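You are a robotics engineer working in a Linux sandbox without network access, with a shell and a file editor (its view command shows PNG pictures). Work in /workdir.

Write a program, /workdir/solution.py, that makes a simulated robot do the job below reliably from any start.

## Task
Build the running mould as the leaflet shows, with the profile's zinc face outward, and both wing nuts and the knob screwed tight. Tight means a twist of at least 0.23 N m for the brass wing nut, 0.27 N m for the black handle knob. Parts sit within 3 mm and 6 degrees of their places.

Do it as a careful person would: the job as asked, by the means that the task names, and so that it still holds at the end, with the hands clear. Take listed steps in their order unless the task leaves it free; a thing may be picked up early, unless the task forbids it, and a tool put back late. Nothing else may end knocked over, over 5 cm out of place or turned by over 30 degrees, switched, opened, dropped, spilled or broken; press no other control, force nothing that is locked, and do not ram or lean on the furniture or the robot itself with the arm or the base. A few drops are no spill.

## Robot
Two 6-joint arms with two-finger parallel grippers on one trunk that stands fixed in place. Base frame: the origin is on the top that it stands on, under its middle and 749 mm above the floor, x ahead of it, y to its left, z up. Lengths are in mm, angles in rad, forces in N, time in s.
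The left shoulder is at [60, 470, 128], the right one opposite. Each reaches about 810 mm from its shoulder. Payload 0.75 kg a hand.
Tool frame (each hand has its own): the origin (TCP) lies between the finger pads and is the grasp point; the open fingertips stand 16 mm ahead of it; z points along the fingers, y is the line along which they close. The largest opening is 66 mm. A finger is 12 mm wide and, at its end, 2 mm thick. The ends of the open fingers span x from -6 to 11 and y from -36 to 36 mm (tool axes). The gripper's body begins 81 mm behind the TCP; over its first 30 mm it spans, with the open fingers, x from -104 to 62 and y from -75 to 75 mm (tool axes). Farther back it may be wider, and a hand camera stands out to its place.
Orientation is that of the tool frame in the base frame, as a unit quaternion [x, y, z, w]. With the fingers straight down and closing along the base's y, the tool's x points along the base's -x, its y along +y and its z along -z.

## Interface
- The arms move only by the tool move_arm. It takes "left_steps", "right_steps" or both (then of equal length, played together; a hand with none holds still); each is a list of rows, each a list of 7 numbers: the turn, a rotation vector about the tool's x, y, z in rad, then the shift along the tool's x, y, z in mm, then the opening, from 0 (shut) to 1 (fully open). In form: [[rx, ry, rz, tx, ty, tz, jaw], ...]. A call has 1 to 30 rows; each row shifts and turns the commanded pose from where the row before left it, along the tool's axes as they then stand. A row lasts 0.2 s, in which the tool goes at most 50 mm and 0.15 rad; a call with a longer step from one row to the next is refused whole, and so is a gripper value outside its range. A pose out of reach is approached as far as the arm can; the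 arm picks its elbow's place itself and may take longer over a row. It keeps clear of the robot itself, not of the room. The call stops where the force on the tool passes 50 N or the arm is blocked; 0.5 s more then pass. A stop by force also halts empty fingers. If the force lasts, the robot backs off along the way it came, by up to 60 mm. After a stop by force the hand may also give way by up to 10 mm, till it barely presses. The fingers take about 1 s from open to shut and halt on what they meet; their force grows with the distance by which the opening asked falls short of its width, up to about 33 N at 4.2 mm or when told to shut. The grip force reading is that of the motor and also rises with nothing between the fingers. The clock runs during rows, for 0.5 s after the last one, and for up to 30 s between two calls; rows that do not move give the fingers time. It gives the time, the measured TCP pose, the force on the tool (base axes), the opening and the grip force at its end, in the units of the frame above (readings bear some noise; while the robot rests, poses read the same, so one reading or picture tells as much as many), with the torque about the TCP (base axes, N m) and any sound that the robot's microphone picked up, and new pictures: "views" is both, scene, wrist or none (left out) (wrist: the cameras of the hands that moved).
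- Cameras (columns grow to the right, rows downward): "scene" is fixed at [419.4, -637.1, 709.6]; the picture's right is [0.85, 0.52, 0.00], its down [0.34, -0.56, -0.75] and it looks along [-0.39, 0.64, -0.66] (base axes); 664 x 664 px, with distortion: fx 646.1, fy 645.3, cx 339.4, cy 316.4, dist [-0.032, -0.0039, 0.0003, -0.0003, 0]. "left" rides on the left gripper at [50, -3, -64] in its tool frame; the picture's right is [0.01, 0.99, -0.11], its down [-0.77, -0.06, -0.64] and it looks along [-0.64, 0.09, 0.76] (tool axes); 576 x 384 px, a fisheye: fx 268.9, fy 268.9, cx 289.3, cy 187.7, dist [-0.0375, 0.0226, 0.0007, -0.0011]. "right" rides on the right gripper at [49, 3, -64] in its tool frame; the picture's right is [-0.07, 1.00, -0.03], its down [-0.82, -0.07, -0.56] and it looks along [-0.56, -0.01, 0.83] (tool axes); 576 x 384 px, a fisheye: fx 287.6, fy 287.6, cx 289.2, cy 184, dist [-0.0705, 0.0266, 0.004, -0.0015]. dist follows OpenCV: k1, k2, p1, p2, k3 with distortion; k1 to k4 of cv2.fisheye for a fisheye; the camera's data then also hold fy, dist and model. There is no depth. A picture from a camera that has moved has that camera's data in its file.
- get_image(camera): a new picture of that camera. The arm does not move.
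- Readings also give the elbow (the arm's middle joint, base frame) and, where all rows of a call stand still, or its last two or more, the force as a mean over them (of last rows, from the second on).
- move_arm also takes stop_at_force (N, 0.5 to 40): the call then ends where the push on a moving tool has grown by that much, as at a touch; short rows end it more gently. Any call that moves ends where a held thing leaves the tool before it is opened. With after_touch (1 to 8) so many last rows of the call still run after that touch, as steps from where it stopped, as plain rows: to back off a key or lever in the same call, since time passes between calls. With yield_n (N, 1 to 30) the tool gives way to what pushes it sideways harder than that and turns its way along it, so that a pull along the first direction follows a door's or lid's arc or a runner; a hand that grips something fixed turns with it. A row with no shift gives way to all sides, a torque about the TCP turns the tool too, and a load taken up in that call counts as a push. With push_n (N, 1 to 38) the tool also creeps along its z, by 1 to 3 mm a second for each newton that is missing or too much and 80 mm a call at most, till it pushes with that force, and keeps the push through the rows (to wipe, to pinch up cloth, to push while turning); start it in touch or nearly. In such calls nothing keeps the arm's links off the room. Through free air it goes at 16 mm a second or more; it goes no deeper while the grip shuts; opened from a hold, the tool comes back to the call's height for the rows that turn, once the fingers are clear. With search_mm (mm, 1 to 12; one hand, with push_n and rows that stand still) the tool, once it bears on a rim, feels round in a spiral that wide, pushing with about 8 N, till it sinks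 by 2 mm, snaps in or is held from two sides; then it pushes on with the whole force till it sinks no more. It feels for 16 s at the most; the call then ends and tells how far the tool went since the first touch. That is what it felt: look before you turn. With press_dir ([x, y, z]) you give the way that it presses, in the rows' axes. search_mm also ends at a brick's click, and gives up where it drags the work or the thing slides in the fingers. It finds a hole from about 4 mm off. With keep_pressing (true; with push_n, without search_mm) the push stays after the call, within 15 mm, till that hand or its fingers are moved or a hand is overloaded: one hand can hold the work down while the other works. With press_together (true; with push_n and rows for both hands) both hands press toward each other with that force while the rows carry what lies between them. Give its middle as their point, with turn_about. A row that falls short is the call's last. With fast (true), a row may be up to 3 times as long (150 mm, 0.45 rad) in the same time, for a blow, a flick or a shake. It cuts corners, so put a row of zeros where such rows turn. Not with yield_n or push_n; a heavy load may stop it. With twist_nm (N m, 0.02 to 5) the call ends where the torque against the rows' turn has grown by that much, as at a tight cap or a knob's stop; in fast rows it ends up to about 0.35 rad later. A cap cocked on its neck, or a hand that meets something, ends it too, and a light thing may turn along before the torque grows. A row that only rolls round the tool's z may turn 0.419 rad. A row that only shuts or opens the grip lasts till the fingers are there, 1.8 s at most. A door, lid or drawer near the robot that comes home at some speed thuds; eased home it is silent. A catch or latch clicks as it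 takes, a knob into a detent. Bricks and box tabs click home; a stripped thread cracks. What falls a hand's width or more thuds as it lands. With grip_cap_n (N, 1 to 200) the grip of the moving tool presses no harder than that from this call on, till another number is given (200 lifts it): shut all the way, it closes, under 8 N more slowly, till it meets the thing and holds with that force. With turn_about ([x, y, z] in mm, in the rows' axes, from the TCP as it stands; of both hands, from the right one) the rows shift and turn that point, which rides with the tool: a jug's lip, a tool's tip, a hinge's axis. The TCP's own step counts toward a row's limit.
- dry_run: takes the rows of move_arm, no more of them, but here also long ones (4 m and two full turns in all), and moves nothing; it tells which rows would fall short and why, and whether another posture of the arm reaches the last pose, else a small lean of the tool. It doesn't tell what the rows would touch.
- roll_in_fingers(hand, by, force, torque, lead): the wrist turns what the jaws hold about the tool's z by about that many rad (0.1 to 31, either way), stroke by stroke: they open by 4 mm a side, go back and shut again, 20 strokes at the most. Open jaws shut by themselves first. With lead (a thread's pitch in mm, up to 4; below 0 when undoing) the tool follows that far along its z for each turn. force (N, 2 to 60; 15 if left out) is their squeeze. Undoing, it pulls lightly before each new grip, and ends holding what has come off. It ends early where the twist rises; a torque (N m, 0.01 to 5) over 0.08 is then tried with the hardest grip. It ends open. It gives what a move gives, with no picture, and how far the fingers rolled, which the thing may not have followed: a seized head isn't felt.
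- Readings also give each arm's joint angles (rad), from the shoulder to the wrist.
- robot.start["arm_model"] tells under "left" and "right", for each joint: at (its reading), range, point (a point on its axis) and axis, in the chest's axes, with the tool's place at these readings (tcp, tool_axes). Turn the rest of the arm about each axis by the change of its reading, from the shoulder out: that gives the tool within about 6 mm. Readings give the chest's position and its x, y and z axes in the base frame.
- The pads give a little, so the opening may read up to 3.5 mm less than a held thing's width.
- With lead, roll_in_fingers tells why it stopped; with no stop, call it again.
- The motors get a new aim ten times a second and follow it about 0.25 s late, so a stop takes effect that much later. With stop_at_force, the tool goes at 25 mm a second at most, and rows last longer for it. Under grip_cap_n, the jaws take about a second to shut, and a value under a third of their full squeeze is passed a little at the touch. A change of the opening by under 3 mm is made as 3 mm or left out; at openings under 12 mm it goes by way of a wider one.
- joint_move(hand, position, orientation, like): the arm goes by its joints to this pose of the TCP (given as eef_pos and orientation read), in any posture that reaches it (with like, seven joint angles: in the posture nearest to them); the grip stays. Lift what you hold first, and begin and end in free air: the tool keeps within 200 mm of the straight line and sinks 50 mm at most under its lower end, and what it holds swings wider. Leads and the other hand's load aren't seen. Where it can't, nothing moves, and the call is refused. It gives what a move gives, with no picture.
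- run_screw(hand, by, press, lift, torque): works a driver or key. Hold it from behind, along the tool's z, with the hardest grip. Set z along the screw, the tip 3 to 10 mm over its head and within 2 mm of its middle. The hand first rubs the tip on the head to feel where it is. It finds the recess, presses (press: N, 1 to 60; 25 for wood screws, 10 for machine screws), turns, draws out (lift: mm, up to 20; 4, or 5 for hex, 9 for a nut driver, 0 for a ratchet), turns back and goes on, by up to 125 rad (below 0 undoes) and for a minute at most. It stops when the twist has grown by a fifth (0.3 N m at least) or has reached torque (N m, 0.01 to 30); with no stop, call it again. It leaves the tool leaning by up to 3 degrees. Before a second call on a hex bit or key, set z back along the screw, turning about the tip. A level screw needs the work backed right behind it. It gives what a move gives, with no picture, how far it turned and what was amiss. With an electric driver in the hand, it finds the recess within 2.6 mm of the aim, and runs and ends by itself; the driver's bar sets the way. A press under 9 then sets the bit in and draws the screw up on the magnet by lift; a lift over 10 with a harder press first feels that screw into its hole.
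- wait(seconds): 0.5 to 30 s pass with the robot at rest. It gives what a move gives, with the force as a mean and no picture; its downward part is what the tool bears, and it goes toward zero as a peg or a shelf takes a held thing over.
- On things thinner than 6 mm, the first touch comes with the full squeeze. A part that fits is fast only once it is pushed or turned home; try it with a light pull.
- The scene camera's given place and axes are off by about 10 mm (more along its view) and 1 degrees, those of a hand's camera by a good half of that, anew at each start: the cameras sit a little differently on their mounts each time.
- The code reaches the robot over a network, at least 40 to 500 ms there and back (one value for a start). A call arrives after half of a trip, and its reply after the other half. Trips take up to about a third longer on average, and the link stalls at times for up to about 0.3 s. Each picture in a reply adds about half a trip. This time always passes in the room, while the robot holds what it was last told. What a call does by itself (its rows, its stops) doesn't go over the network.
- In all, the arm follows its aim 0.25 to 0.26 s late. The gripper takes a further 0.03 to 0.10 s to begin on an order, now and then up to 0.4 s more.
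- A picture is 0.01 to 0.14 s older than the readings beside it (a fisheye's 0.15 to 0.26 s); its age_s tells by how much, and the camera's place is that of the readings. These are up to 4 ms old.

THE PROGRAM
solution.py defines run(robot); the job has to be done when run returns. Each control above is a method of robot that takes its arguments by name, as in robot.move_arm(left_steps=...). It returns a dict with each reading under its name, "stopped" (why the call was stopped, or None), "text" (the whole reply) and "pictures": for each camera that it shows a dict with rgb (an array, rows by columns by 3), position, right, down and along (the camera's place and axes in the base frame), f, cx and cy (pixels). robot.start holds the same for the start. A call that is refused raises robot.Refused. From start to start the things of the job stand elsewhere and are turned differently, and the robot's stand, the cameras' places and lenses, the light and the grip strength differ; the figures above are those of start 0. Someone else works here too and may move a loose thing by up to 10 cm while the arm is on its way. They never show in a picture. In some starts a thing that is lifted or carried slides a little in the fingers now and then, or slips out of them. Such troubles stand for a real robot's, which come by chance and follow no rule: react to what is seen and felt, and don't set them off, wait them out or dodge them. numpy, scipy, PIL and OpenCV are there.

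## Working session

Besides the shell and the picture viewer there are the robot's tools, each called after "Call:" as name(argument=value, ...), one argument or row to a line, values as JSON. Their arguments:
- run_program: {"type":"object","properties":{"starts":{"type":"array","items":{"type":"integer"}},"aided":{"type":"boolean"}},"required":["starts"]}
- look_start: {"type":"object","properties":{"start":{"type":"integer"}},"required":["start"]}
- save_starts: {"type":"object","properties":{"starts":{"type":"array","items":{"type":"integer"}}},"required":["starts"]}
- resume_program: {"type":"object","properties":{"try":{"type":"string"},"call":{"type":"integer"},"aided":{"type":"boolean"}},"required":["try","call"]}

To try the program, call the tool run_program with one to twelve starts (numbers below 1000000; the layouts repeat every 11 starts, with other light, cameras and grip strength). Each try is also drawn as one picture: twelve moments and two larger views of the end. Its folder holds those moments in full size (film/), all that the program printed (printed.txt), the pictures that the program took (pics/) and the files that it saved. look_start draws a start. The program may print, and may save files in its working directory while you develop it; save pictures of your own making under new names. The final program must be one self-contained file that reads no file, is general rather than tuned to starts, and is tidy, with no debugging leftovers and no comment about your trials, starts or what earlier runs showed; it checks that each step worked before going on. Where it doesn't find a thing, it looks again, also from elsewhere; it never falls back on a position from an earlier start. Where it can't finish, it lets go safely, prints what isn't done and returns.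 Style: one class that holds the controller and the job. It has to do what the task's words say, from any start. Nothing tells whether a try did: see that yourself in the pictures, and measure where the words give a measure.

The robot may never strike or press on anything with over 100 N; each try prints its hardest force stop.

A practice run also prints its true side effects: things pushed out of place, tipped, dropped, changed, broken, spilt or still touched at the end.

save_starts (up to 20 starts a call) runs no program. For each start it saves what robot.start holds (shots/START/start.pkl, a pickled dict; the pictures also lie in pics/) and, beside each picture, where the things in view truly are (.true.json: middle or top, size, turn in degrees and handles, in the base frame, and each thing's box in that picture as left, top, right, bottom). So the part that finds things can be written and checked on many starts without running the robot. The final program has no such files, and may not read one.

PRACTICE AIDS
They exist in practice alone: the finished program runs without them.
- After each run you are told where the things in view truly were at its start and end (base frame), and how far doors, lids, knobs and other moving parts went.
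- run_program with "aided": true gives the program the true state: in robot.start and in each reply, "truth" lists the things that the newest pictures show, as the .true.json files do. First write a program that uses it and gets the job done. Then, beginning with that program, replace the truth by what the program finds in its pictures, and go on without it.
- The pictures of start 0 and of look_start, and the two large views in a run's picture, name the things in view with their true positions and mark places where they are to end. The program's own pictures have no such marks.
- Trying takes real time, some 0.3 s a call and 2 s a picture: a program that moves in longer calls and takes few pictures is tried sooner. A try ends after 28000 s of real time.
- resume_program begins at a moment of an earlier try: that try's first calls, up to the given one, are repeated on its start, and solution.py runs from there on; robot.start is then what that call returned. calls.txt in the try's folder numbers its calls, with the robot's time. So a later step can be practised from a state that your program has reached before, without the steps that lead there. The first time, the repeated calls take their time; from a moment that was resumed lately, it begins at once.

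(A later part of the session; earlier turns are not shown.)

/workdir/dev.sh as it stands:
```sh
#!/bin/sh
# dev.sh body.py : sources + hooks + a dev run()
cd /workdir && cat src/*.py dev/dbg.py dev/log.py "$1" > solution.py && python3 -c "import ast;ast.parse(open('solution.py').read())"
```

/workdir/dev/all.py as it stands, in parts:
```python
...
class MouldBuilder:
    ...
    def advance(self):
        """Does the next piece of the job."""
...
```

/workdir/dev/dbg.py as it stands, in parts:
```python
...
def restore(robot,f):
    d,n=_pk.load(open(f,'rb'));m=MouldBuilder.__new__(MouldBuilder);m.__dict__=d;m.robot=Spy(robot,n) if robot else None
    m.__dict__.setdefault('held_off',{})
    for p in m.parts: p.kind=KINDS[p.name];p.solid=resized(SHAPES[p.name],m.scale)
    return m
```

```bash
cd /workdir && cat src/13_hand.py; cat dev/log.py dev/r1.py dev/r2.py
```

```text
    # ------------------------------------------------------------ fine motion

    def line(self, arm, shift, pace):
        """Postures that lead straight on from where the tool is, each as far ahead as the joints' friction asks."""
        start, lead = self.tool(arm), -np.sign(shift[2]) * PITCH * arm.lead
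        return [inverse(inv(arm.base) @ at(*point) @ start) + lead
                for point in np.linspace(0, shift, 2 + int(norm(shift) / pace))[1:]]

    def rise(self, arm, lift):
        self.play(arm, self.line(arm, lift * UP, 6))

    def withdraw(self, arm):
        """Raises a hand till it and its load are clear of what they were between."""
        ends = ((lift, self.posture(arm, at(z=lift) @ self.tool(arm))) for lift in range(45, 120, 15))
        self.rise(arm, next((lift for lift, q in ends if q is not None and self.clearance(arm, q) > 3), 45))

    def jaws(self, arm, opening):
        arm.opening = min(opening, OPEN)
        self.play(arm, [arm.q] * 4)

    def settle(self, arm, tool, keys, tolerance):
        """Comes down to a pose afresh until, for all the joints' friction, key points of the tool are over their places."""
        goal = inverse(inv(arm.base) @ tool)
        back = inverse(inv(arm.base) @ at(z=12) @ tool) - SLACK
        lead = arm.lead
        for attempt in range(10):
            self.hop(arm, back + lead)
            self.hop(arm, goal + lead)
            miss = goal - self.joints(arm)
            off = carry(self.tool(arm), keys) - carry(tool, keys)
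            self.note("settle", off[:, :2].ravel(), differ(self.tool(arm), tool)[2:] * (1, 1e3, 1e3, 1e3), self.push(arm))
            if norm(off[:, :2], axis=1).max() < tolerance * (1 + attempt / 8) and norm(miss) < 0.03 * tolerance * (1 + attempt / 8):
                arm.lead = lead
                return
            if self.push(arm) > 20:
                break
            lead = (lead + miss * max(0.4, 0.8 - attempt / 5)).clip(-0.04, 0.04)
        raise RuntimeError(f"the {arm.name} hand doesn't get to its place")

    def lower(self, arm, height, force):
        """Lowers the tool in short steps to a height, or till it pushes with this force; returns how far short it is."""
        top, idle = self.tool(arm)[2, 3], max(self.push(arm), 3 - 10 * arm.load)
        way, sunk, easy = self.line(arm, (min(height - top, 0) - 15) * UP, 0.5), 0, arm.q
        while (short := self.tool(arm)[2, 3] - height) > 0.7 and (sunk := sunk + int(np.clip(2 * short, 3, 10))) < len(way):
            self.hop(arm, way[sunk - 1])
            self.note("lower", self.tool(arm)[:3, 3] - (0, 0, height), np.array(self.reply[arm.name + "_ft_force"]))
            if self.push(arm) < idle + 3:
                easy = arm.q
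            elif self.push(arm) > idle + force:
                self.hop(arm, easy)
                break
        return self.tool(arm)[2, 3] - height

    def approach(self, arm, tool):
        """Travels to a little way over a pose."""
        for lift in (25, 15, 5):
            q = self.posture(arm, at(z=lift) @ tool)
            if q is not None and q[2] > 0.55:
                return self.travel(arm, q)
        raise RuntimeError(f"the {arm.name} arm can't reach its work")

    # ------------------------------------------------------------ handling

    def own_view(self, arm):
        """A view whose camera is taken as exact, so that things are placed as this hand will meet them."""
        view = self.look(arm)
        view.doubt = view.doubt / 100
        return view

    def sight(self, arm, parts):
        if not self.track([self.own_view(arm)], self.resting(parts, give=2)):
            raise RuntimeError(f"the {parts[-1].name} isn't where it should be")

    def company(self, part):
        """A part, after those on which it stands."""
        spots = carry(part.pose, part.solid.spots)
        for hosts in (self.mould, self.named("block") if part.kind.foot else []):
            if any(distance_to(host, spots).min() < 3 for host in hosts):
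                return hosts + [part] * (not among(part, hosts))
        return [part]

    def straddle(self, plan, parts, play=2 * SIDE_GAP):
        """Lowers the open fingers round a part that stands with these parts."""
        arm, part = plan.arm, plan.part
        clear = at(z=min(38, part.solid.high[2] - carry(plan.grasp, (0, 0, TIPS))[2] + 8))
        arm.opening = OPEN
        self.approach(arm, clear @ part.pose @ plan.grasp)
        for tolerance in (1.5, 0.6):
            self.sight(arm, parts)
            self.settle(arm, clear @ part.pose @ plan.grasp, [(0, 0, TIPS)], tolerance)
        self.jaws(arm, self.scale * part.kind.width + play)
        if self.lower(arm, (part.pose @ plan.grasp)[2, 3], 6) > 4:
            raise RuntimeError(f"the fingers don't get round the {part.name}")

    def shut_on(self, arm, part):
        self.jaws(arm, 0)
        self.note("grip", self.gap(arm), self.scale * part.kind.width, self.reply[arm.name + "_grip_force"])
        if not -5 < self.gap(arm) - self.scale * part.kind.width < 2:
            raise RuntimeError(f"the fingers don't hold the {part.name}")

    def take(self, plan):
        """Picks a part up. One that slides down in the fingers is set back and taken deeper."""
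        arm, part, parts = plan.arm, plan.part, self.company(plan.part)
        self.errand = plan
        self.park(self.other(arm))
        self.straddle(plan, parts)
        plan.home = part.pose
        for attempt in range(4):
            self.shut_on(arm, part)
            slid = differ(inv(self.tool(arm)) @ part.pose @ plan.grasp, at()) * (1, 0, 1, 0, 1, 0)
            arm.held, arm.grip, arm.load = part, nudge(at(), slid) @ inv(plan.grasp), part.kind.mass * self.scale**3
            self.withdraw(arm)
            self.check_grip(arm)
            sunk = (self.tool(arm) - part.pose @ plan.grasp)[2, 3]
            self.note("sunk", float(sunk))
            if sunk < 7:
                return
            self.lower(arm, (plan.home @ plan.grasp)[2, 3] + sunk - 4, 5)
            part.pose = at(z=max(0, (self.tool(arm) - plan.home @ plan.grasp)[2, 3] - sunk)) @ plan.home
            self.jaws(arm, self.scale * part.kind.width + 1.5 * SIDE_GAP)
            arm.held, arm.load = None, 0.0
            self.lower(arm, (part.pose @ plan.grasp)[2, 3], 6)
        raise RuntimeError(f"the {part.name} keeps sliding in the fingers")

    def holding(self, arm):
        """Whether a part is still in the hand; it is taken to be where the hand is."""
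        if arm.held:
            arm.held.pose = self.tool(arm) @ arm.grip
            if self.gap(arm) < 0.35 * arm.held.kind.width:
                arm.held, arm.load = None, 0.0
        return arm.held is not None

    def check_grip(self, arm):
        """Finds how the part lies in the fingers. The other hand helps with the plate, which its own sees edge on."""
        if not self.holding(arm):
            raise RuntimeError("the part has slipped out of the fingers")
        part, views = arm.held, []
        if part.name == "plate" and self.post_watcher(arm):
            views.append(self.look(self.other(arm)))
            self.park(self.other(arm))
        views.append(self.own_view(arm))
        depth = self.scale * (part.kind.rim - part.kind.holds[0][2]) + part.kind.beyond
        trials = [(self.follow(views, self.gripped(arm, 0.02, sunk)) - 0.12 * (sunk > 0), part.pose)
                  for sunk in np.arange(0, depth, 5)]
        arm.grip = inv(self.tool(arm)) @ max(trials, key=first)[1]
        self.track(views, self.gripped(arm, 0.02))
        arm.grip = inv(self.tool(arm)) @ part.pose

    def let_go(self, arm):
        self.holding(arm)
        self.jaws(arm, self.gap(arm) + 2 * SIDE_GAP + 3)
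        arm.held, arm.load = None, 0.0
        self.withdraw(arm)
        self.jaws(arm, OPEN)

    def put_down(self, arm, spot):
        part = arm.held
        self.approach(arm, at(z=12) @ spot @ inv(arm.grip))
        self.check_grip(arm)
        tool = spot @ inv(arm.grip)
        self.settle(arm, at(z=12 + 4 * part.kind.foot) @ tool, [(0, 0, TIPS)], 1.0)
        self.lower(arm, tool[2, 3] - 4, 6)
        self.let_go(arm)
        self.sight(arm, [part])

    def drag(self, plan):
        """Slides a part along the bench with the fingertips on its back."""
        arm, part = plan.arm, plan.part
        self.errand = plan
        self.park(self.other(arm))
        self.straddle(plan, [part], OPEN)
        way = self.line(arm, (plan.seat - part.pose)[:3, 3] * (1, 1, 0), 5)
        self.play(arm, [arm.q] * (30 - len(way)) + way, push_n=7, press_dir=(-self.tool(arm)[2, :3]).tolist())
        self.note("dragged", self.tool(arm)[:3, 3], np.array(self.reply[arm.name + "_ft_force"]))
        part.pose = self.tool(arm) @ inv(plan.grasp)
        self.hop(arm, self.joints(arm))
        self.let_go(arm)
        self.sight(arm, [part])

    def post_watcher(self, arm):
        """Brings the other hand to where its camera best shows how the held part stands to the mould."""
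        arm.held.pose = self.tool(arm) @ arm.grip
        watcher, poses = self.other(arm), [part.pose for part in self.parts]
        if watcher.opening < OPEN:
            self.jaws(watcher, OPEN)
        points = carry(arm.held.pose, self.scale * np.array(arm.held.kind.keys))
        arm.field = open_field(arm.lens, arm.mount, self.gap(arm))

        def uncertainty(q):
            bodies = [self.gripped(arm), self.resting(self.mould, give=2)]
            covariance = fit([self.imagine(arm, self.joints(arm)), self.imagine(watcher, q)], bodies, self.parts, (2,))[0]
            place(self.parts, poses)
            rates = np.hstack([sign * body_rates(Record(points=points.repeat(3, 0), rates=np.tile(np.diag([1, 1, 0.5]), (len(points), 1))),
                                                 body.pivot) for sign, body in zip((1, -1), bodies)])
            return np.trace(rates @ covariance @ rates.T)

        postures = self.vantages(watcher, points.mean(0), (110, 200), (0.2, 0.9), 24)
        return self.visit(watcher, sorted(postures, key=uncertainty))

    def measure(self, views, body):
        """Finds the mould, and a part in the hand or newly on the mould; returns whether the views show both."""
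        bodies = [body, self.resting(self.mould, give=2)]
        if not all(self.track(views, body) for body in bodies):
            return False
        fit(views, bodies, self.parts, (3, 2))
        seats = [self.mould[0].pose] + [self.seat(step) for step in STEPS]
        fit(views, bodies[:1] + list(map(mounted, self.mould, seats)), self.parts, (2, 2))
        return True

    def turn_to(self, step, pose):
        """Of the turns that leave a step's part as it was, the one that brings its seat nearest to a pose."""
        return min(KINDS[step.kind].alike, key=lambda turn: abs(wrap(yaw_of(self.seat(step)) + turn - yaw_of(pose))))

    def offsets(self, step, part):
        """How far a part's key points are from their places in the mould."""
        keys = self.scale * np.array(part.kind.keys)
        return carry(inv(self.seat(step)) @ part.pose @ at(yaw=-self.turn_to(step, part.pose)), keys) - keys

    def insert(self, step, plan):
        """Lowers the held part onto its seat, and looks at each entry whether it has gone in."""
        arm, part, entries = plan.arm, plan.part, self.scale * np.array(step.entries)
        keys, aim = self.scale * np.array(part.kind.keys), np.array([0, step.aside])
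        turn = self.turn_to(step, plan.seat)

        def tool(lift):
            return self.seat(step) @ at(*aim, lift, turn) @ inv(arm.grip)

        def offsets():
            views = [self.own_view(arm), self.look(self.other(arm))]
            if not (self.holding(arm) and self.measure(views, self.gripped(arm))):
                raise RuntimeError(f"the {step.name} doesn't show over the mould")
            arm.grip = inv(self.tool(arm)) @ part.pose
            self.note("off", self.offsets(step, part), differ(part.pose, self.seat(step) @ at(yaw=turn))[3:] * 1e3)
            return self.offsets(step, part)

        def sinks(lift, under):
            self.lower(arm, tool(lift)[2, 3], 8)
            return offsets()[:, 2].max() < under

        self.approach(arm, tool(entries[0] + 8))
        self.settle(arm, tool(entries[0] + 12), carry(arm.grip, keys), 1.5)
        for attempt in range(6):
            if attempt % 2 == 0:
                self.post_watcher(arm)
            for _ in range(5):
                if norm(offsets()[:, :2] - aim, axis=1).max() < 0.6:
                    break
                self.settle(arm, tool(entries[0] + 6), carry(arm.grip, keys), 0.45)
            if all(sinks(entry - 8, entry - 2.5) for entry in entries) and (step.twist or sinks(step.release or -2, step.release + 8)):
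                return
            off = self.offsets(step, part)
            aim = aim - 0.3 * (off[:, :2].mean(0) - (0, step.aside)).clip(-1.5, 1.5)
            self.rise(arm, entries[0] + 12 - off[:, 2].min())
        raise RuntimeError(f"the {step.name} doesn't go in")

    def drop_to_rest(self, step, part, views):
        """Finds a part between where it was let go and its seat; returns whether the views show it."""
        seat = self.seat(step) @ at(yaw=self.turn_to(step, part.pose))
        trials, off = [], differ(part.pose, seat)
        for share in np.linspace(0, 1, 2 + int(abs(off[2]) / 8)):
            part.pose = nudge(seat, share * off)
            trials.append((self.follow(views, mounted(part, part.pose, 2)) - 0.1 * share, part.pose))
        part.pose = max(trials, key=first)[1]
        return self.measure(views, mounted(part, part.pose, 2))

    def in_place(self, step, part, loose=True):
        """Whether a part is on its seat or, if it is yet to be screwed down, on its stud."""
        off, height = self.offsets(step, part), self.scale * step.entries[0] - 1 if loose and step.twist else 2.7
        return norm(off[:, :2], axis=1).max() < 6 and abs(off[:, 2]).max() < height

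    def confirm(self, arm, step, part, loose=True):
        """Whether a part that a hand has just left sits right: seen from where the hands are, or else from all round."""
        def sits(views):
            return self.drop_to_rest(step, part, views) and self.in_place(step, part, loose)

        return sits([self.own_view(arm), self.look(self.other(arm))]) or sits(self.close_up(part))

    def press(self, plan):
        """Pushes a part that has stuck on its way down with the shut fingertips."""
        arm, tool = plan.arm, plan.part.pose @ plan.grasp
        self.park(self.other(arm))
        self.approach(arm, at(z=35) @ tool)
        self.jaws(arm, 0)
        self.settle(arm, at(z=35) @ tool, [(0, 0, TIPS)], 1.0)
        self.lower(arm, tool[2, 3] - 15, 14)
        self.let_go(arm)

    # ------------------------------------------------------------ screwing

    def tighten(self, arm, end, idle, twist):
        """Turns on with the hardest grip, a little at a time; returns whether the part bore well over this twist."""
        self.jaws(arm, 0)
        borne = [0, 0]
        while arm.q[5] < end and min(borne[-2:]) < 1.8 * twist and borne[-1] < 3 * twist:
            self.roll(arm, arm.q[5] + (0.012 if len(borne) < 6 else 0.03), 0.05)
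            borne.append(self.twist(arm) - idle)
        self.note("tight", self.gap(arm), float(idle), np.array(borne) * 10, self.tool(self.other(arm))[:3, 3])
        return np.mean(borne[-2:]) > 1.6 * twist

    def run_down(self, arm, part, start, twist):
        """Turns a part stroke by stroke, each from the same posture, till it is tight; returns whether it is."""
        self.jaws(arm, OPEN - 10)
        self.roll(arm, arm.q[5] + 0.1, 0.05)
        idle, stops = [self.twist(arm)], 0
        while len(idle) < 30 and stops < 4:
            self.jaws(arm, self.scale * part.kind.width + part.kind.fork)
            if self.roll(arm, start[5] + STROKE, 0.12, twist_nm=0.2):
                self.note("stroke", self.tool(arm)[:3, 3] - (arm.base @ forward(start))[:3, 3], self.gap(arm), self.twist(arm), np.array(self.reply[arm.name + "_ft_force"]), self.tool(self.other(arm))[:3, 3], self.reply["t"])
                idle.append(self.twist(arm))
            elif self.tighten(arm, start[5] + STROKE + 0.2, np.median(idle), twist):
                return True
            else:
                stops += 1
            self.jaws(arm, OPEN - 10)
            self.roll(arm, start[5], 0.39)
            arm.q = arm.q + 0.5 * (start - self.joints(arm)) * (1 - ROLL)
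        return False

    def screw(self, step, part):
        """Screws a part down its stud while the other hand holds the mould by a brace."""
        plan = self.plan_screwing(step, part)
        if plan is None:
            raise RuntimeError(f"the hands have no room to screw the {step.name}")
        arm, helper = plan.arm, plan.hold.arm
        self.note("screwing", arm.name, plan.cost, plan.hold.grasp[:3, 3], np.degrees(np.arccos(-plan.hold.grasp[2, 2])))
        start = self.seat(step) @ plan.start
        ahead = (yaw_of(start) - yaw_of(part.pose)) % np.pi * (part.name == "nut")
        fork = Record(arm=arm, part=part, grasp=inv(part.pose) @ start @ at(yaw=ahead))
        self.park(arm)
        self.straddle(plan.hold, self.mould + [part])
        self.shut_on(helper, plan.hold.part)
        self.straddle(fork, self.mould + [part])
        self.hop(arm, self.joints(arm))
        tight = self.run_down(arm, part, inverse(inv(arm.base) @ self.seat(step) @ plan.start), step.twist)
        part.pose = at(*self.seat(step)[:3, 3] + 6 * UP, yaw_of(self.tool(arm)) + 0.5)
        self.jaws(arm, OPEN - 20)
        self.let_go(arm)
        self.let_go(helper)
        if not (self.confirm(arm, step, part, loose=False) and tight):
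            raise RuntimeError(f"the {step.name} isn't screwed tight")

"""logging hooks for dev runs"""
def _fmt(x):
    if isinstance(x,np.ndarray): return '['+' '.join('%.1f'%v for v in x.ravel())+']'
    return '%.2f'%x if isinstance(x,float) else str(x)
def _note(m,*a):
    print(' ',getattr(m.robot,'n',0),*map(_fmt,a),file=open('log.txt','a'))
    if a[0]=='MISHAP':
        import traceback;print(m.robot.n,traceback.format_exc(),file=open('err.txt','a'));ckpt(m,'mishap')
MouldBuilder.note=_note
_snapped=set()
def _snap(m,views,tag,show=None):
    n=getattr(m.robot,'n',0)
    if n in _snapped: return
    _snapped.add(n)
    _pk.dump((dict(m.__dict__,robot=None,views=None,reply={k:x for k,x in m.reply.items() if k!='pictures'}),[slim(v) for v in views]),open(f'v_{n}_{tag}.pkl','wb'))
_follow=MouldBuilder.follow
def _f(m,views,body,*a,**k):
    p=body.parts[0].pose
    if len(views)<5: _snap(m,views,body.parts[0].name)
    r=_follow(m,views,body,*a,**k)
    if len(views)<5: m.note('follow',body.parts[0].name,len(views),float(r),body.step*DEG)
    return r
MouldBuilder.follow=_f
hook('find',lambda m,r,p,*a:m.note('find',p[0].name,r,xyzt(p[0].pose)))
hook('drop_to_rest',lambda m,r,st,p,V:m.note('rest',r,len(V),m.offsets(st,p)))
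hook('relocate',lambda m,r,p:m.note('relocated',p[0].name,xyzt(p[0].pose)))
hook('calibrate',lambda m,r,V:m.note('bench',m.bench))
hook('take_stock',lambda m,r,V:m.note('scale',float(m.scale)))
hook('choose_site',lambda m,r:m.note('site',xyzt(r)))
hook('take',lambda m,r,pl:m.note('take',pl.part.name,r,pl.arm.name,'tilt',np.degrees(np.arccos(-pl.grasp[2,2])),pl.cost))
hook('post_watcher',lambda m,r,arm:m.note('watcher',r,(inv(m.tool(arm))@m.tool(m.other(arm))@m.other(arm).mount)[:3,3]))
hook('set_up',lambda m,r:ckpt(m,'set_up'))
hook('lay_slipper',lambda m,r:ckpt(m,'slipper'))
hook('insert',lambda m,r,st,pl:ckpt(m,'inserted '+st.name))
hook('mount',lambda m,r,st:ckpt(m,st.name))
hook('drag',lambda m,r,pl:m.note('drag',r,xyzt(pl.seat),xyzt(pl.part.pose),pl.grasp[:3,3]))
_screw=MouldBuilder.screw
def _s(m,*a): ckpt(m,'before screw');return _screw(m,*a)
MouldBuilder.screw=_s
_seen={}
def _truth(m,r,arm):
    for t in getattr(m.robot,'truth',None) or []:
        v=np.array(t['centre']+[t['tilt']]);L=_seen.setdefault(t['name'].split()[-1],[])
        if not any(abs(v-w).max()<4 for w in L[-(2 if t['name'][-3:] in('nut','ace') else 1)*2:]):
            L.append(v);m.note('TRUE',t['name'].split()[-1],t['centre'],'yaw',t['yaw'],'tilt',t['tilt'])
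hook('look',_truth)
import fcntl as _fc
_calibrate=MouldBuilder.calibrate;_lock=[]
def _c(m,V):
    if not _lock: f=open('/workdir/dev/lock%d'%(_os.getpid()%3),'w');_fc.flock(f,_fc.LOCK_EX);_lock.append(f)
    return _calibrate(m,V)
MouldBuilder.calibrate=_c
hook('set_up',lambda m,r:_lock and _lock.pop().close())
def run(robot):
    m=MouldBuilder(Spy(robot))
    try: m.build()
    except Exception:
        import traceback;t=traceback.format_exc();print(t.splitlines()[-1]);open('err.txt','a').write(t)
        ckpt(m,'failed')
    import resource;m.note('rss',resource.getrusage(0).ru_maxrss//1024)
def run(robot):
    m=restore(robot,'/workdir/runs/024_start1/ck_670.pkl')
    try:
        p=max(m.named('nut'),key=lambda p:p.pose[2,3]);m.screw(STEPS[5],p);print(m.offsets(STEPS[5],p));m.mould.append(p)
        m.mount(STEPS[6]);m.mount(STEPS[7])
    except Exception:
        import traceback;t=traceback.format_exc();print(t.splitlines()[-1]);open('err.txt','w').write(t)
```

```bash
cd /workdir && cat dev/dbg.py dev/det.py dev/h.py lg.sh dev/sub.py; ls runs | tail -30; ls runs/029_start28 | head -40
```

```text
"""development hooks: logging, overlays, checkpoints.  exec'd after the sources."""
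import pickle as _pk, time as _time, os as _os
from PIL import Image as _Image
np.set_printoptions(precision=2, suppress=True, linewidth=200)
DEG=np.array([1,1,1,57.3,57.3,57.3])
def draw(v,parts,k=2,show=None):
    im=cv2.resize((255*(v.lens['rgb']/255)**.7*(.7+.3*v.mask[...,None])).astype(np.uint8),None,fx=k,fy=k,interpolation=cv2.INTER_CUBIC)
    for e in outlines([v],show or parts,parts):
        for p in ((e.pixels+.5)*k-.5).round().astype(int): im[p[1],p[0]]=(0,255,255)
    return im
def slim(v): return Record(**{k:x for k,x in vars(v).items() if k not in('tone','slope','edges','mask')})
class Spy:
    def __init__(s,r,n=0): s.r=r;s.n=n;s.Refused=r.Refused;s.start=r.start;s.truth=None
    def __getattr__(s,k):
        def f(**a):
            s.n+=1
            try: r=getattr(s.r,k)(**a)
            except s.Refused as e: print('   refused',s.n,k,str(e)[:200],file=open('log.txt','a'));raise
            s.truth=r.get('truth',s.truth)
            if r.get('stopped') and 'as much as was asked' not in r['stopped']: print('   !',s.n,k,r['stopped'][:200],file=open('log.txt','a'))
            extra=[l for l in r['text'].split('\n') if not l.startswith(('t:','left','right','chest','stopped','truth','stops so far'))]
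            if extra and k not in('get_image','dry_run'): print('   ?',s.n,k,' | '.join(extra)[:300],file=open('log.txt','a'))
            return r
        return f
def hook(name,after):
    f=getattr(MouldBuilder,name)
    def g(self,*a,**k):
        r=f(self,*a,**k);after(self,r,*a,**k);return r
    setattr(MouldBuilder,name,g)
def xyzt(T): return np.r_[T[:3,3],np.degrees(yaw_of(T))].round(1)
def ckpt(m,tag):
    d=dict(m.__dict__,robot=None,views=None);_pk.dump((d,m.robot.n),open(f'ck_{m.robot.n}.pkl','wb'));m.note('== checkpoint',tag,'t',m.reply['t'],'cpu %.0f'%_time.process_time())
def restore(robot,f):
    d,n=_pk.load(open(f,'rb'));m=MouldBuilder.__new__(MouldBuilder);m.__dict__=d;m.robot=Spy(robot,n) if robot else None
    m.__dict__.setdefault('held_off',{})
    for p in m.parts: p.kind=KINDS[p.name];p.solid=resized(SHAPES[p.name],m.scale)
    return m
from h import *
def ready(s):
    m,V=load(s);m.bench_edges=ConvexHull(m.marks).equations
    for v in V: v.gap=66;v.balls=MAST_BALLS;v.screens=list(m.fixtures);v.doubt=np.repeat([.1,.0003],3);prepare(v);v.arm.lens=v.lens;v.arm.field=None
    m.fixtures.append(Record(solid=LEAFLET,pose=leaflet_foot(V,m.bench)@LEAFLET_LEAN));return m,V
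if __name__=='__main__':
  hook('follow',lambda m,r,V,b:print('%.2f'%r,end=' '));hook('find',lambda m,r,p,*a:print(p.name+('' if r else ' LOST'),end='; '));MouldBuilder.relocate=lambda m,p:0
  for s in map(int,sys.argv[1:]):
    m,V=ready(s);T,sc=truth(s);t=time.time();hook('gauge',lambda m,r,V:setattr(m,'g',m.scale));m.take_stock(V)
    print('\n#',s,'%.0fs scale %.3f %.3f %.3f'%(time.time()-t,m.g,m.scale,sc),' '.join('%s %.0f/%.0f'%(p.name,*min((norm(p.pose[:2,3]-q[:2,3]),min(abs(np.degrees(wrap(yaw_of(p.pose)-yaw_of(q)+a))) for a in (HALF_TURNS if p.name in('brace','nut','block') else [0]))*(p.name not in('pin','knob'))) for k,q in T if k==p.name)) for p in m.parts))
    pickle.dump((m.__dict__,0),open(f'found{s}.pkl','wb'))
import glob,pickle,time,os,sys
exec(compile(''.join(open(f).read() for f in sorted(glob.glob('/workdir/src/*.py'))),'/workdir/dev/all.py','exec'))
open('/workdir/dev/all.py','w').write(''.join(open(f).read() for f in sorted(glob.glob('/workdir/src/*.py'))))
from common import tile
from lay import things
from PIL import Image
def raw(f):
    d,V=pickle.load(open(f,'rb'));m=MouldBuilder.__new__(MouldBuilder);m.__dict__=d;return m,V
def load(s): return raw(f'/workdir/dev/cal{s}.pkl')
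def truth(s):
    out=[]
    for t in things(s):
        k=[k for k in list(SHAPES)+['leaflet'] if t['name'].endswith(k)][0];out.append((k,at(*t['centre'][:2],t['foot_top_z'][0],np.radians(t['yaw'])),t['size']))
    sc=[z[0]/268 for k,p,z in out if k=='stock'][0]
    return [(k,p@at(-92.5*sc,7*sc) if k=='stock' else p) for k,p,z in out],sc
exec(open('/workdir/dev/dbg.py').read())
MouldBuilder.note=lambda m,*a:None
def snap(run,n):
    f=sorted(glob.glob(f'/workdir/runs/{run}/v_{n}_*.pkl'),key=os.path.getmtime)[0];m,V=raw(f)
    for v in V: prepare(v)
    for p in m.parts: p.kind=KINDS[p.name];p.solid=resized(SHAPES[p.name],m.scale)
    return m,V,f.split('_')[-1][:-4]
#!/bin/sh
grep -vE "${2:-settle}" /workdir/runs/$1/log.txt | cut -c1-200 | sed -E 's/(settle \[[^]]*\] \[[^]]*\]).*\]/\1/;'
def sub(path,*pairs):
    path='/workdir/src/'+path+'.py' if '/' not in path else path
    s=open(path).read()
    for a,b in zip(pairs[::2],pairs[1::2]):
        assert s.count(a)==1,(s.count(a),a)
        s=s.replace(a,b)
    open(path,'w').write(s)
def cut(path,a,b,new):
    s=open('/workdir/src/'+path+'.py').read();i=s.index(a);j=s.index(b) if b else len(s);open('/workdir/src/'+path+'.py','w').write(s[:i]+new+s[j:])
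022_start4
023_start1
023_start2
024_start1
024_start2
025_start1
026_start11
026_start12
026_start13
026_start14
026_start15
026_start16
026_start17
026_start18
026_start19
026_start20
026_start21
027_start11
028_start11
029_start22
029_start23
029_start24
029_start25
029_start26
029_start27
029_start28
029_start29
029_start30
029_start31
029_start32
calls.txt
ck_1284.pkl
ck_1468.pkl
ck_1552.pkl
ck_1564.pkl
ck_1573.pkl
ck_1584.pkl
ck_1682.pkl
ck_1694.pkl
ck_278.pkl
ck_370.pkl
ck_377.pkl
ck_439.pkl
ck_446.pkl
ck_543.pkl
ck_550.pkl
ck_623.pkl
ck_630.pkl
ck_92.pkl
err.txt
film
film.png
log.txt
pics
printed.txt
solution.py
v_196_nut.pkl
v_202_nut.pkl
v_215_nut.pkl
v_219_nut.pkl
v_230_nut.pkl
v_237_slipper.pkl
v_243_slipper.pkl
v_260_slipper.pkl
v_265_slipper.pkl
v_278_slipper.pkl
v_284_stock.pkl
v_288_stock.pkl
v_303_stock.pkl
v_314_stock.pkl
```

```bash
cd /workdir && cp -r src src_ctx6 && cd dev && time python3 det.py 3 2>&1 | tail -5; cd ..; cat > dev/r2.py <<'E'
def run(robot):
    m=restore(robot,'/workdir/runs/029_start28/ck_630.pkl');m.errand=None
    try:
        m.advance()
    except Exception:
        import traceback;t=traceback.format_exc();print(t.splitlines()[-1]);open('err.txt','w').write(t)
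E
./dev.sh dev/r2.py; df -h /workdir | tail -1
```

```text
  File "<string>", line 28, in g
  File "/workdir/dev/det.py", line 7, in <lambda>
    hook('follow',lambda m,r,V,b:print('%.2f'%r,end=' '));hook('find',lambda m,r,p,*a:print(p.name+('' if r else ' LOST'),end='; '));MouldBuilder.relocate=lambda m,p:0
                                                                                            ^^^^^^
AttributeError: 'list' object has no attribute 'name'
/dev/vda        252G   12G   71G  14% /
real	0m12.400s
user	0m12.387s
sys	0m0.231s
```

Call:
resume_program(
  try="029_start28",
  call=630,
  aided=true,
)

```text
start 28: the program ran to its end; ended at 868 s after 554 calls; force stops 0; side effects: none; picture: runs/030_start28/film.png
truly, at the start (base frame, mm): slotted beech slipper middle [53.0, -131.0, 57.0], turned 110.0 degrees; notched pine stock middle [-66.0, 218.0, 57.0], turned 115.0 degrees; zinc profile plate middle [81.0, 233.0, 54.0], turned -98.0 degrees; red-headed locking pin middle [66.0, 120.0, 37.0], turned 62.0 degrees; dark wooden brace middle [51.0, -254.0, 1.0], turned -179.0 degrees; dark wooden brace middle [-3.0, -334.0, 1.0], turned -179.0 degrees; brass wing nut middle [214.0, 46.0, 5.0], turned 91.0 degrees; brass wing nut middle [192.0, 183.0, 5.0], turned 71.0 degrees; black handle knob middle [239.0, 321.0, 23.0], turned 120.0 degrees; slotted wooden block middle [79.0, 218.0, 7.0], turned 82.0 degrees
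truly, at the end (base frame, mm): slotted beech slipper middle [184.0, 12.0, 57.0], turned -132.0 degrees; notched pine stock middle [115.0, -54.0, 57.0], turned -132.0 degrees; zinc profile plate middle [92.0, -73.0, 54.0], turned -132.0 degrees; red-headed locking pin middle [184.0, 12.0, 61.0], turned -70.0 degrees; dark wooden brace middle [94.0, -20.0, 89.0], turned -104.0 degrees; dark wooden brace middle [162.0, -81.0, 101.0], turned 20.0 degrees; brass wing nut middle [195.0, 98.0, 5.0], turned -103.0 degrees; brass wing nut middle [192.0, 183.0, 5.0], turned 71.0 degrees; black handle knob middle [239.0, 321.0, 23.0], turned 120.0 degrees; slotted wooden block middle [80.0, 218.0, 7.0], turned 83.0 degrees; leaflet middle [-283.0, 20.0, 122.0], turned 86.0 degrees
```

```bash
cd /workdir && ./lg.sh 030_start28 'settle|follow' | head -70; sed -i "s/print(p.name+/print(p[0].name+/" dev/det.py; cd dev; time python3 det.py 3 2>&1 | tail -5
```

```text
  1100 TRUE slipper [184.0, 12.0, 57.0] yaw -132.00 tilt 0
  1100 TRUE stock [115.0, -54.0, 57.0] yaw -132.00 tilt 0
  1100 TRUE plate [92.0, -73.0, 54.0] yaw -132.00 tilt 0
  1100 TRUE pin [184.0, 12.0, 61.0] yaw -69.00 tilt 0
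  1100 TRUE brace [94.0, -20.0, 89.0] yaw -104.00 tilt 0
  1100 TRUE brace [-3.0, -334.0, 1.0] yaw -179.00 tilt 0
  1100 TRUE nut [195.0, 98.0, 5.0] yaw -103.00 tilt 0
  1100 TRUE nut [192.0, 183.0, 5.0] yaw 71.00 tilt 0
  1100 TRUE knob [239.0, 321.0, 23.0] yaw 120.00 tilt 0
  1100 TRUE leaflet [-283.0, 20.0, 122.0] yaw 86.00 tilt 0
  1110 lower [-3.3 -327.9 2.0] [2.0 1.7 2.8]
  1111 lower [-3.5 -328.2 0.7] [0.3 1.3 5.5]
  1112 lower [-4.0 -327.7 0.6] [0.9 -2.7 15.7]
  1114 dragged [-33.4 -263.5 23.5] [2.0 -7.4 9.7]
  1120 TRUE brace [-33.0, -271.0, 1.0] yaw 178.00 tilt 0
  1120 drag None [-31.7 -268.3 -4.8 0.7] [-33.0 -268.6 -4.8 -1.9] [0.0 3.5 27.9]
  1132 lower [-25.2 -270.6 11.8] [-1.2 1.0 4.0]
  1133 lower [-25.2 -270.3 7.1] [-0.7 1.4 3.7]
  1134 lower [-24.8 -270.2 2.0] [-0.3 0.7 4.7]
  1135 lower [-24.7 -270.3 0.8] [0.4 0.9 4.6]
  1136 lower [-24.7 -270.2 0.7] [1.6 -1.7 10.3]
  1138 grip 25.90 26.85 29.80
  1141 TRUE brace [-32.0, -271.0, 46.0] yaw 178.00 tilt 0
  1141 sunk -0.85
  1141 take brace None right tilt 0.00 0.00
  1148 watcher True [169.7 -80.2 -84.6]
  1150 TRUE brace [162.0, -80.0, 137.0] yaw 21.00 tilt 1
  1150 TRUE block [80.0, 218.0, 7.0] yaw 83.00 tilt 0
  1152 TRUE brace [94.0, -20.0, 89.0] yaw -104.00 tilt 0
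  1152 off [-0.7 -1.8 35.2 -0.7 -0.8 35.8] [-3.5 2.2 5.2]
  1158 TRUE brace [162.0, -81.0, 131.0] yaw 20.00 tilt 1
  1160 off [0.1 -0.4 30.2 0.1 -0.2 30.2] [-3.8 -1.3 1.1]
  1161 lower [153.8 -80.0 8.1] [0.2 1.6 3.2]
  1162 lower [154.0 -80.1 4.5] [-0.4 -0.4 4.6]
  1163 lower [153.9 -80.4 -1.4] [-0.7 0.4 2.7]
  1165 TRUE brace [162.0, -80.0, 117.0] yaw 20.00 tilt 1
  1167 off [-0.9 -0.9 17.0 -0.9 -0.9 14.0] [7.0 -13.9 0.0]
  1168 lower [153.8 -80.4 12.1] [-0.9 0.9 3.2]
  1169 lower [154.0 -80.4 6.8] [-0.6 1.0 3.3]
  1170 lower [153.8 -80.4 3.4] [0.7 0.6 4.0]
  1171 lower [154.0 -80.3 2.1] [0.1 0.9 8.8]
  1172 lower [154.0 -80.3 2.1] [-0.2 1.2 13.2]
  1175 TRUE brace [162.0, -80.0, 101.0] yaw 20.00 tilt 0
  1177 off [-0.7 -0.9 -0.6 -0.7 -1.0 0.0] [3.4 4.7 -0.3]
  1177 == checkpoint inserted high brace t 858.30 cpu 8
  1184 rest True 2 [-0.3 -0.4 -1.1 -0.3 -0.5 -0.1]
  1184 == checkpoint high brace t 867.60 cpu 9
1.01 brace; 1.10 brace; 0.86 0.58 slipper; 0.83 0.34 stock; 0.61 0.27 0.23 0.21 0.28 0.06 block; 0.97 pin; 0.12 0.21 0.32 0.67 plate; 1.16 knob; 0.21 0.31 0.45 0.58 0.47 0.26 nut; 0.21 0.32 0.44 0.38 0.24 0.17 nut; 
# 3 30s scale 0.980 0.980 0.981 brace 3/1 brace 4/1 slipper 4/0 stock 3/0 block 3/0 pin 4/0 plate 4/0 knob 3/0 nut 3/0 nut 4/0
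real	0m32.853s
user	0m33.531s
sys	0m0.248s
```

```bash
cd /workdir && cat > build.sh <<'E'
#!/bin/sh
cd /workdir && cat src/*.py | grep -v '^ *self\.note(' > solution.py && python3 -c "import ast;ast.parse(open('solution.py').read())" && ! grep -n 'note(' solution.py
E
./build.sh; ./dev.sh dev/r1.py
```

```text
(no output)
```

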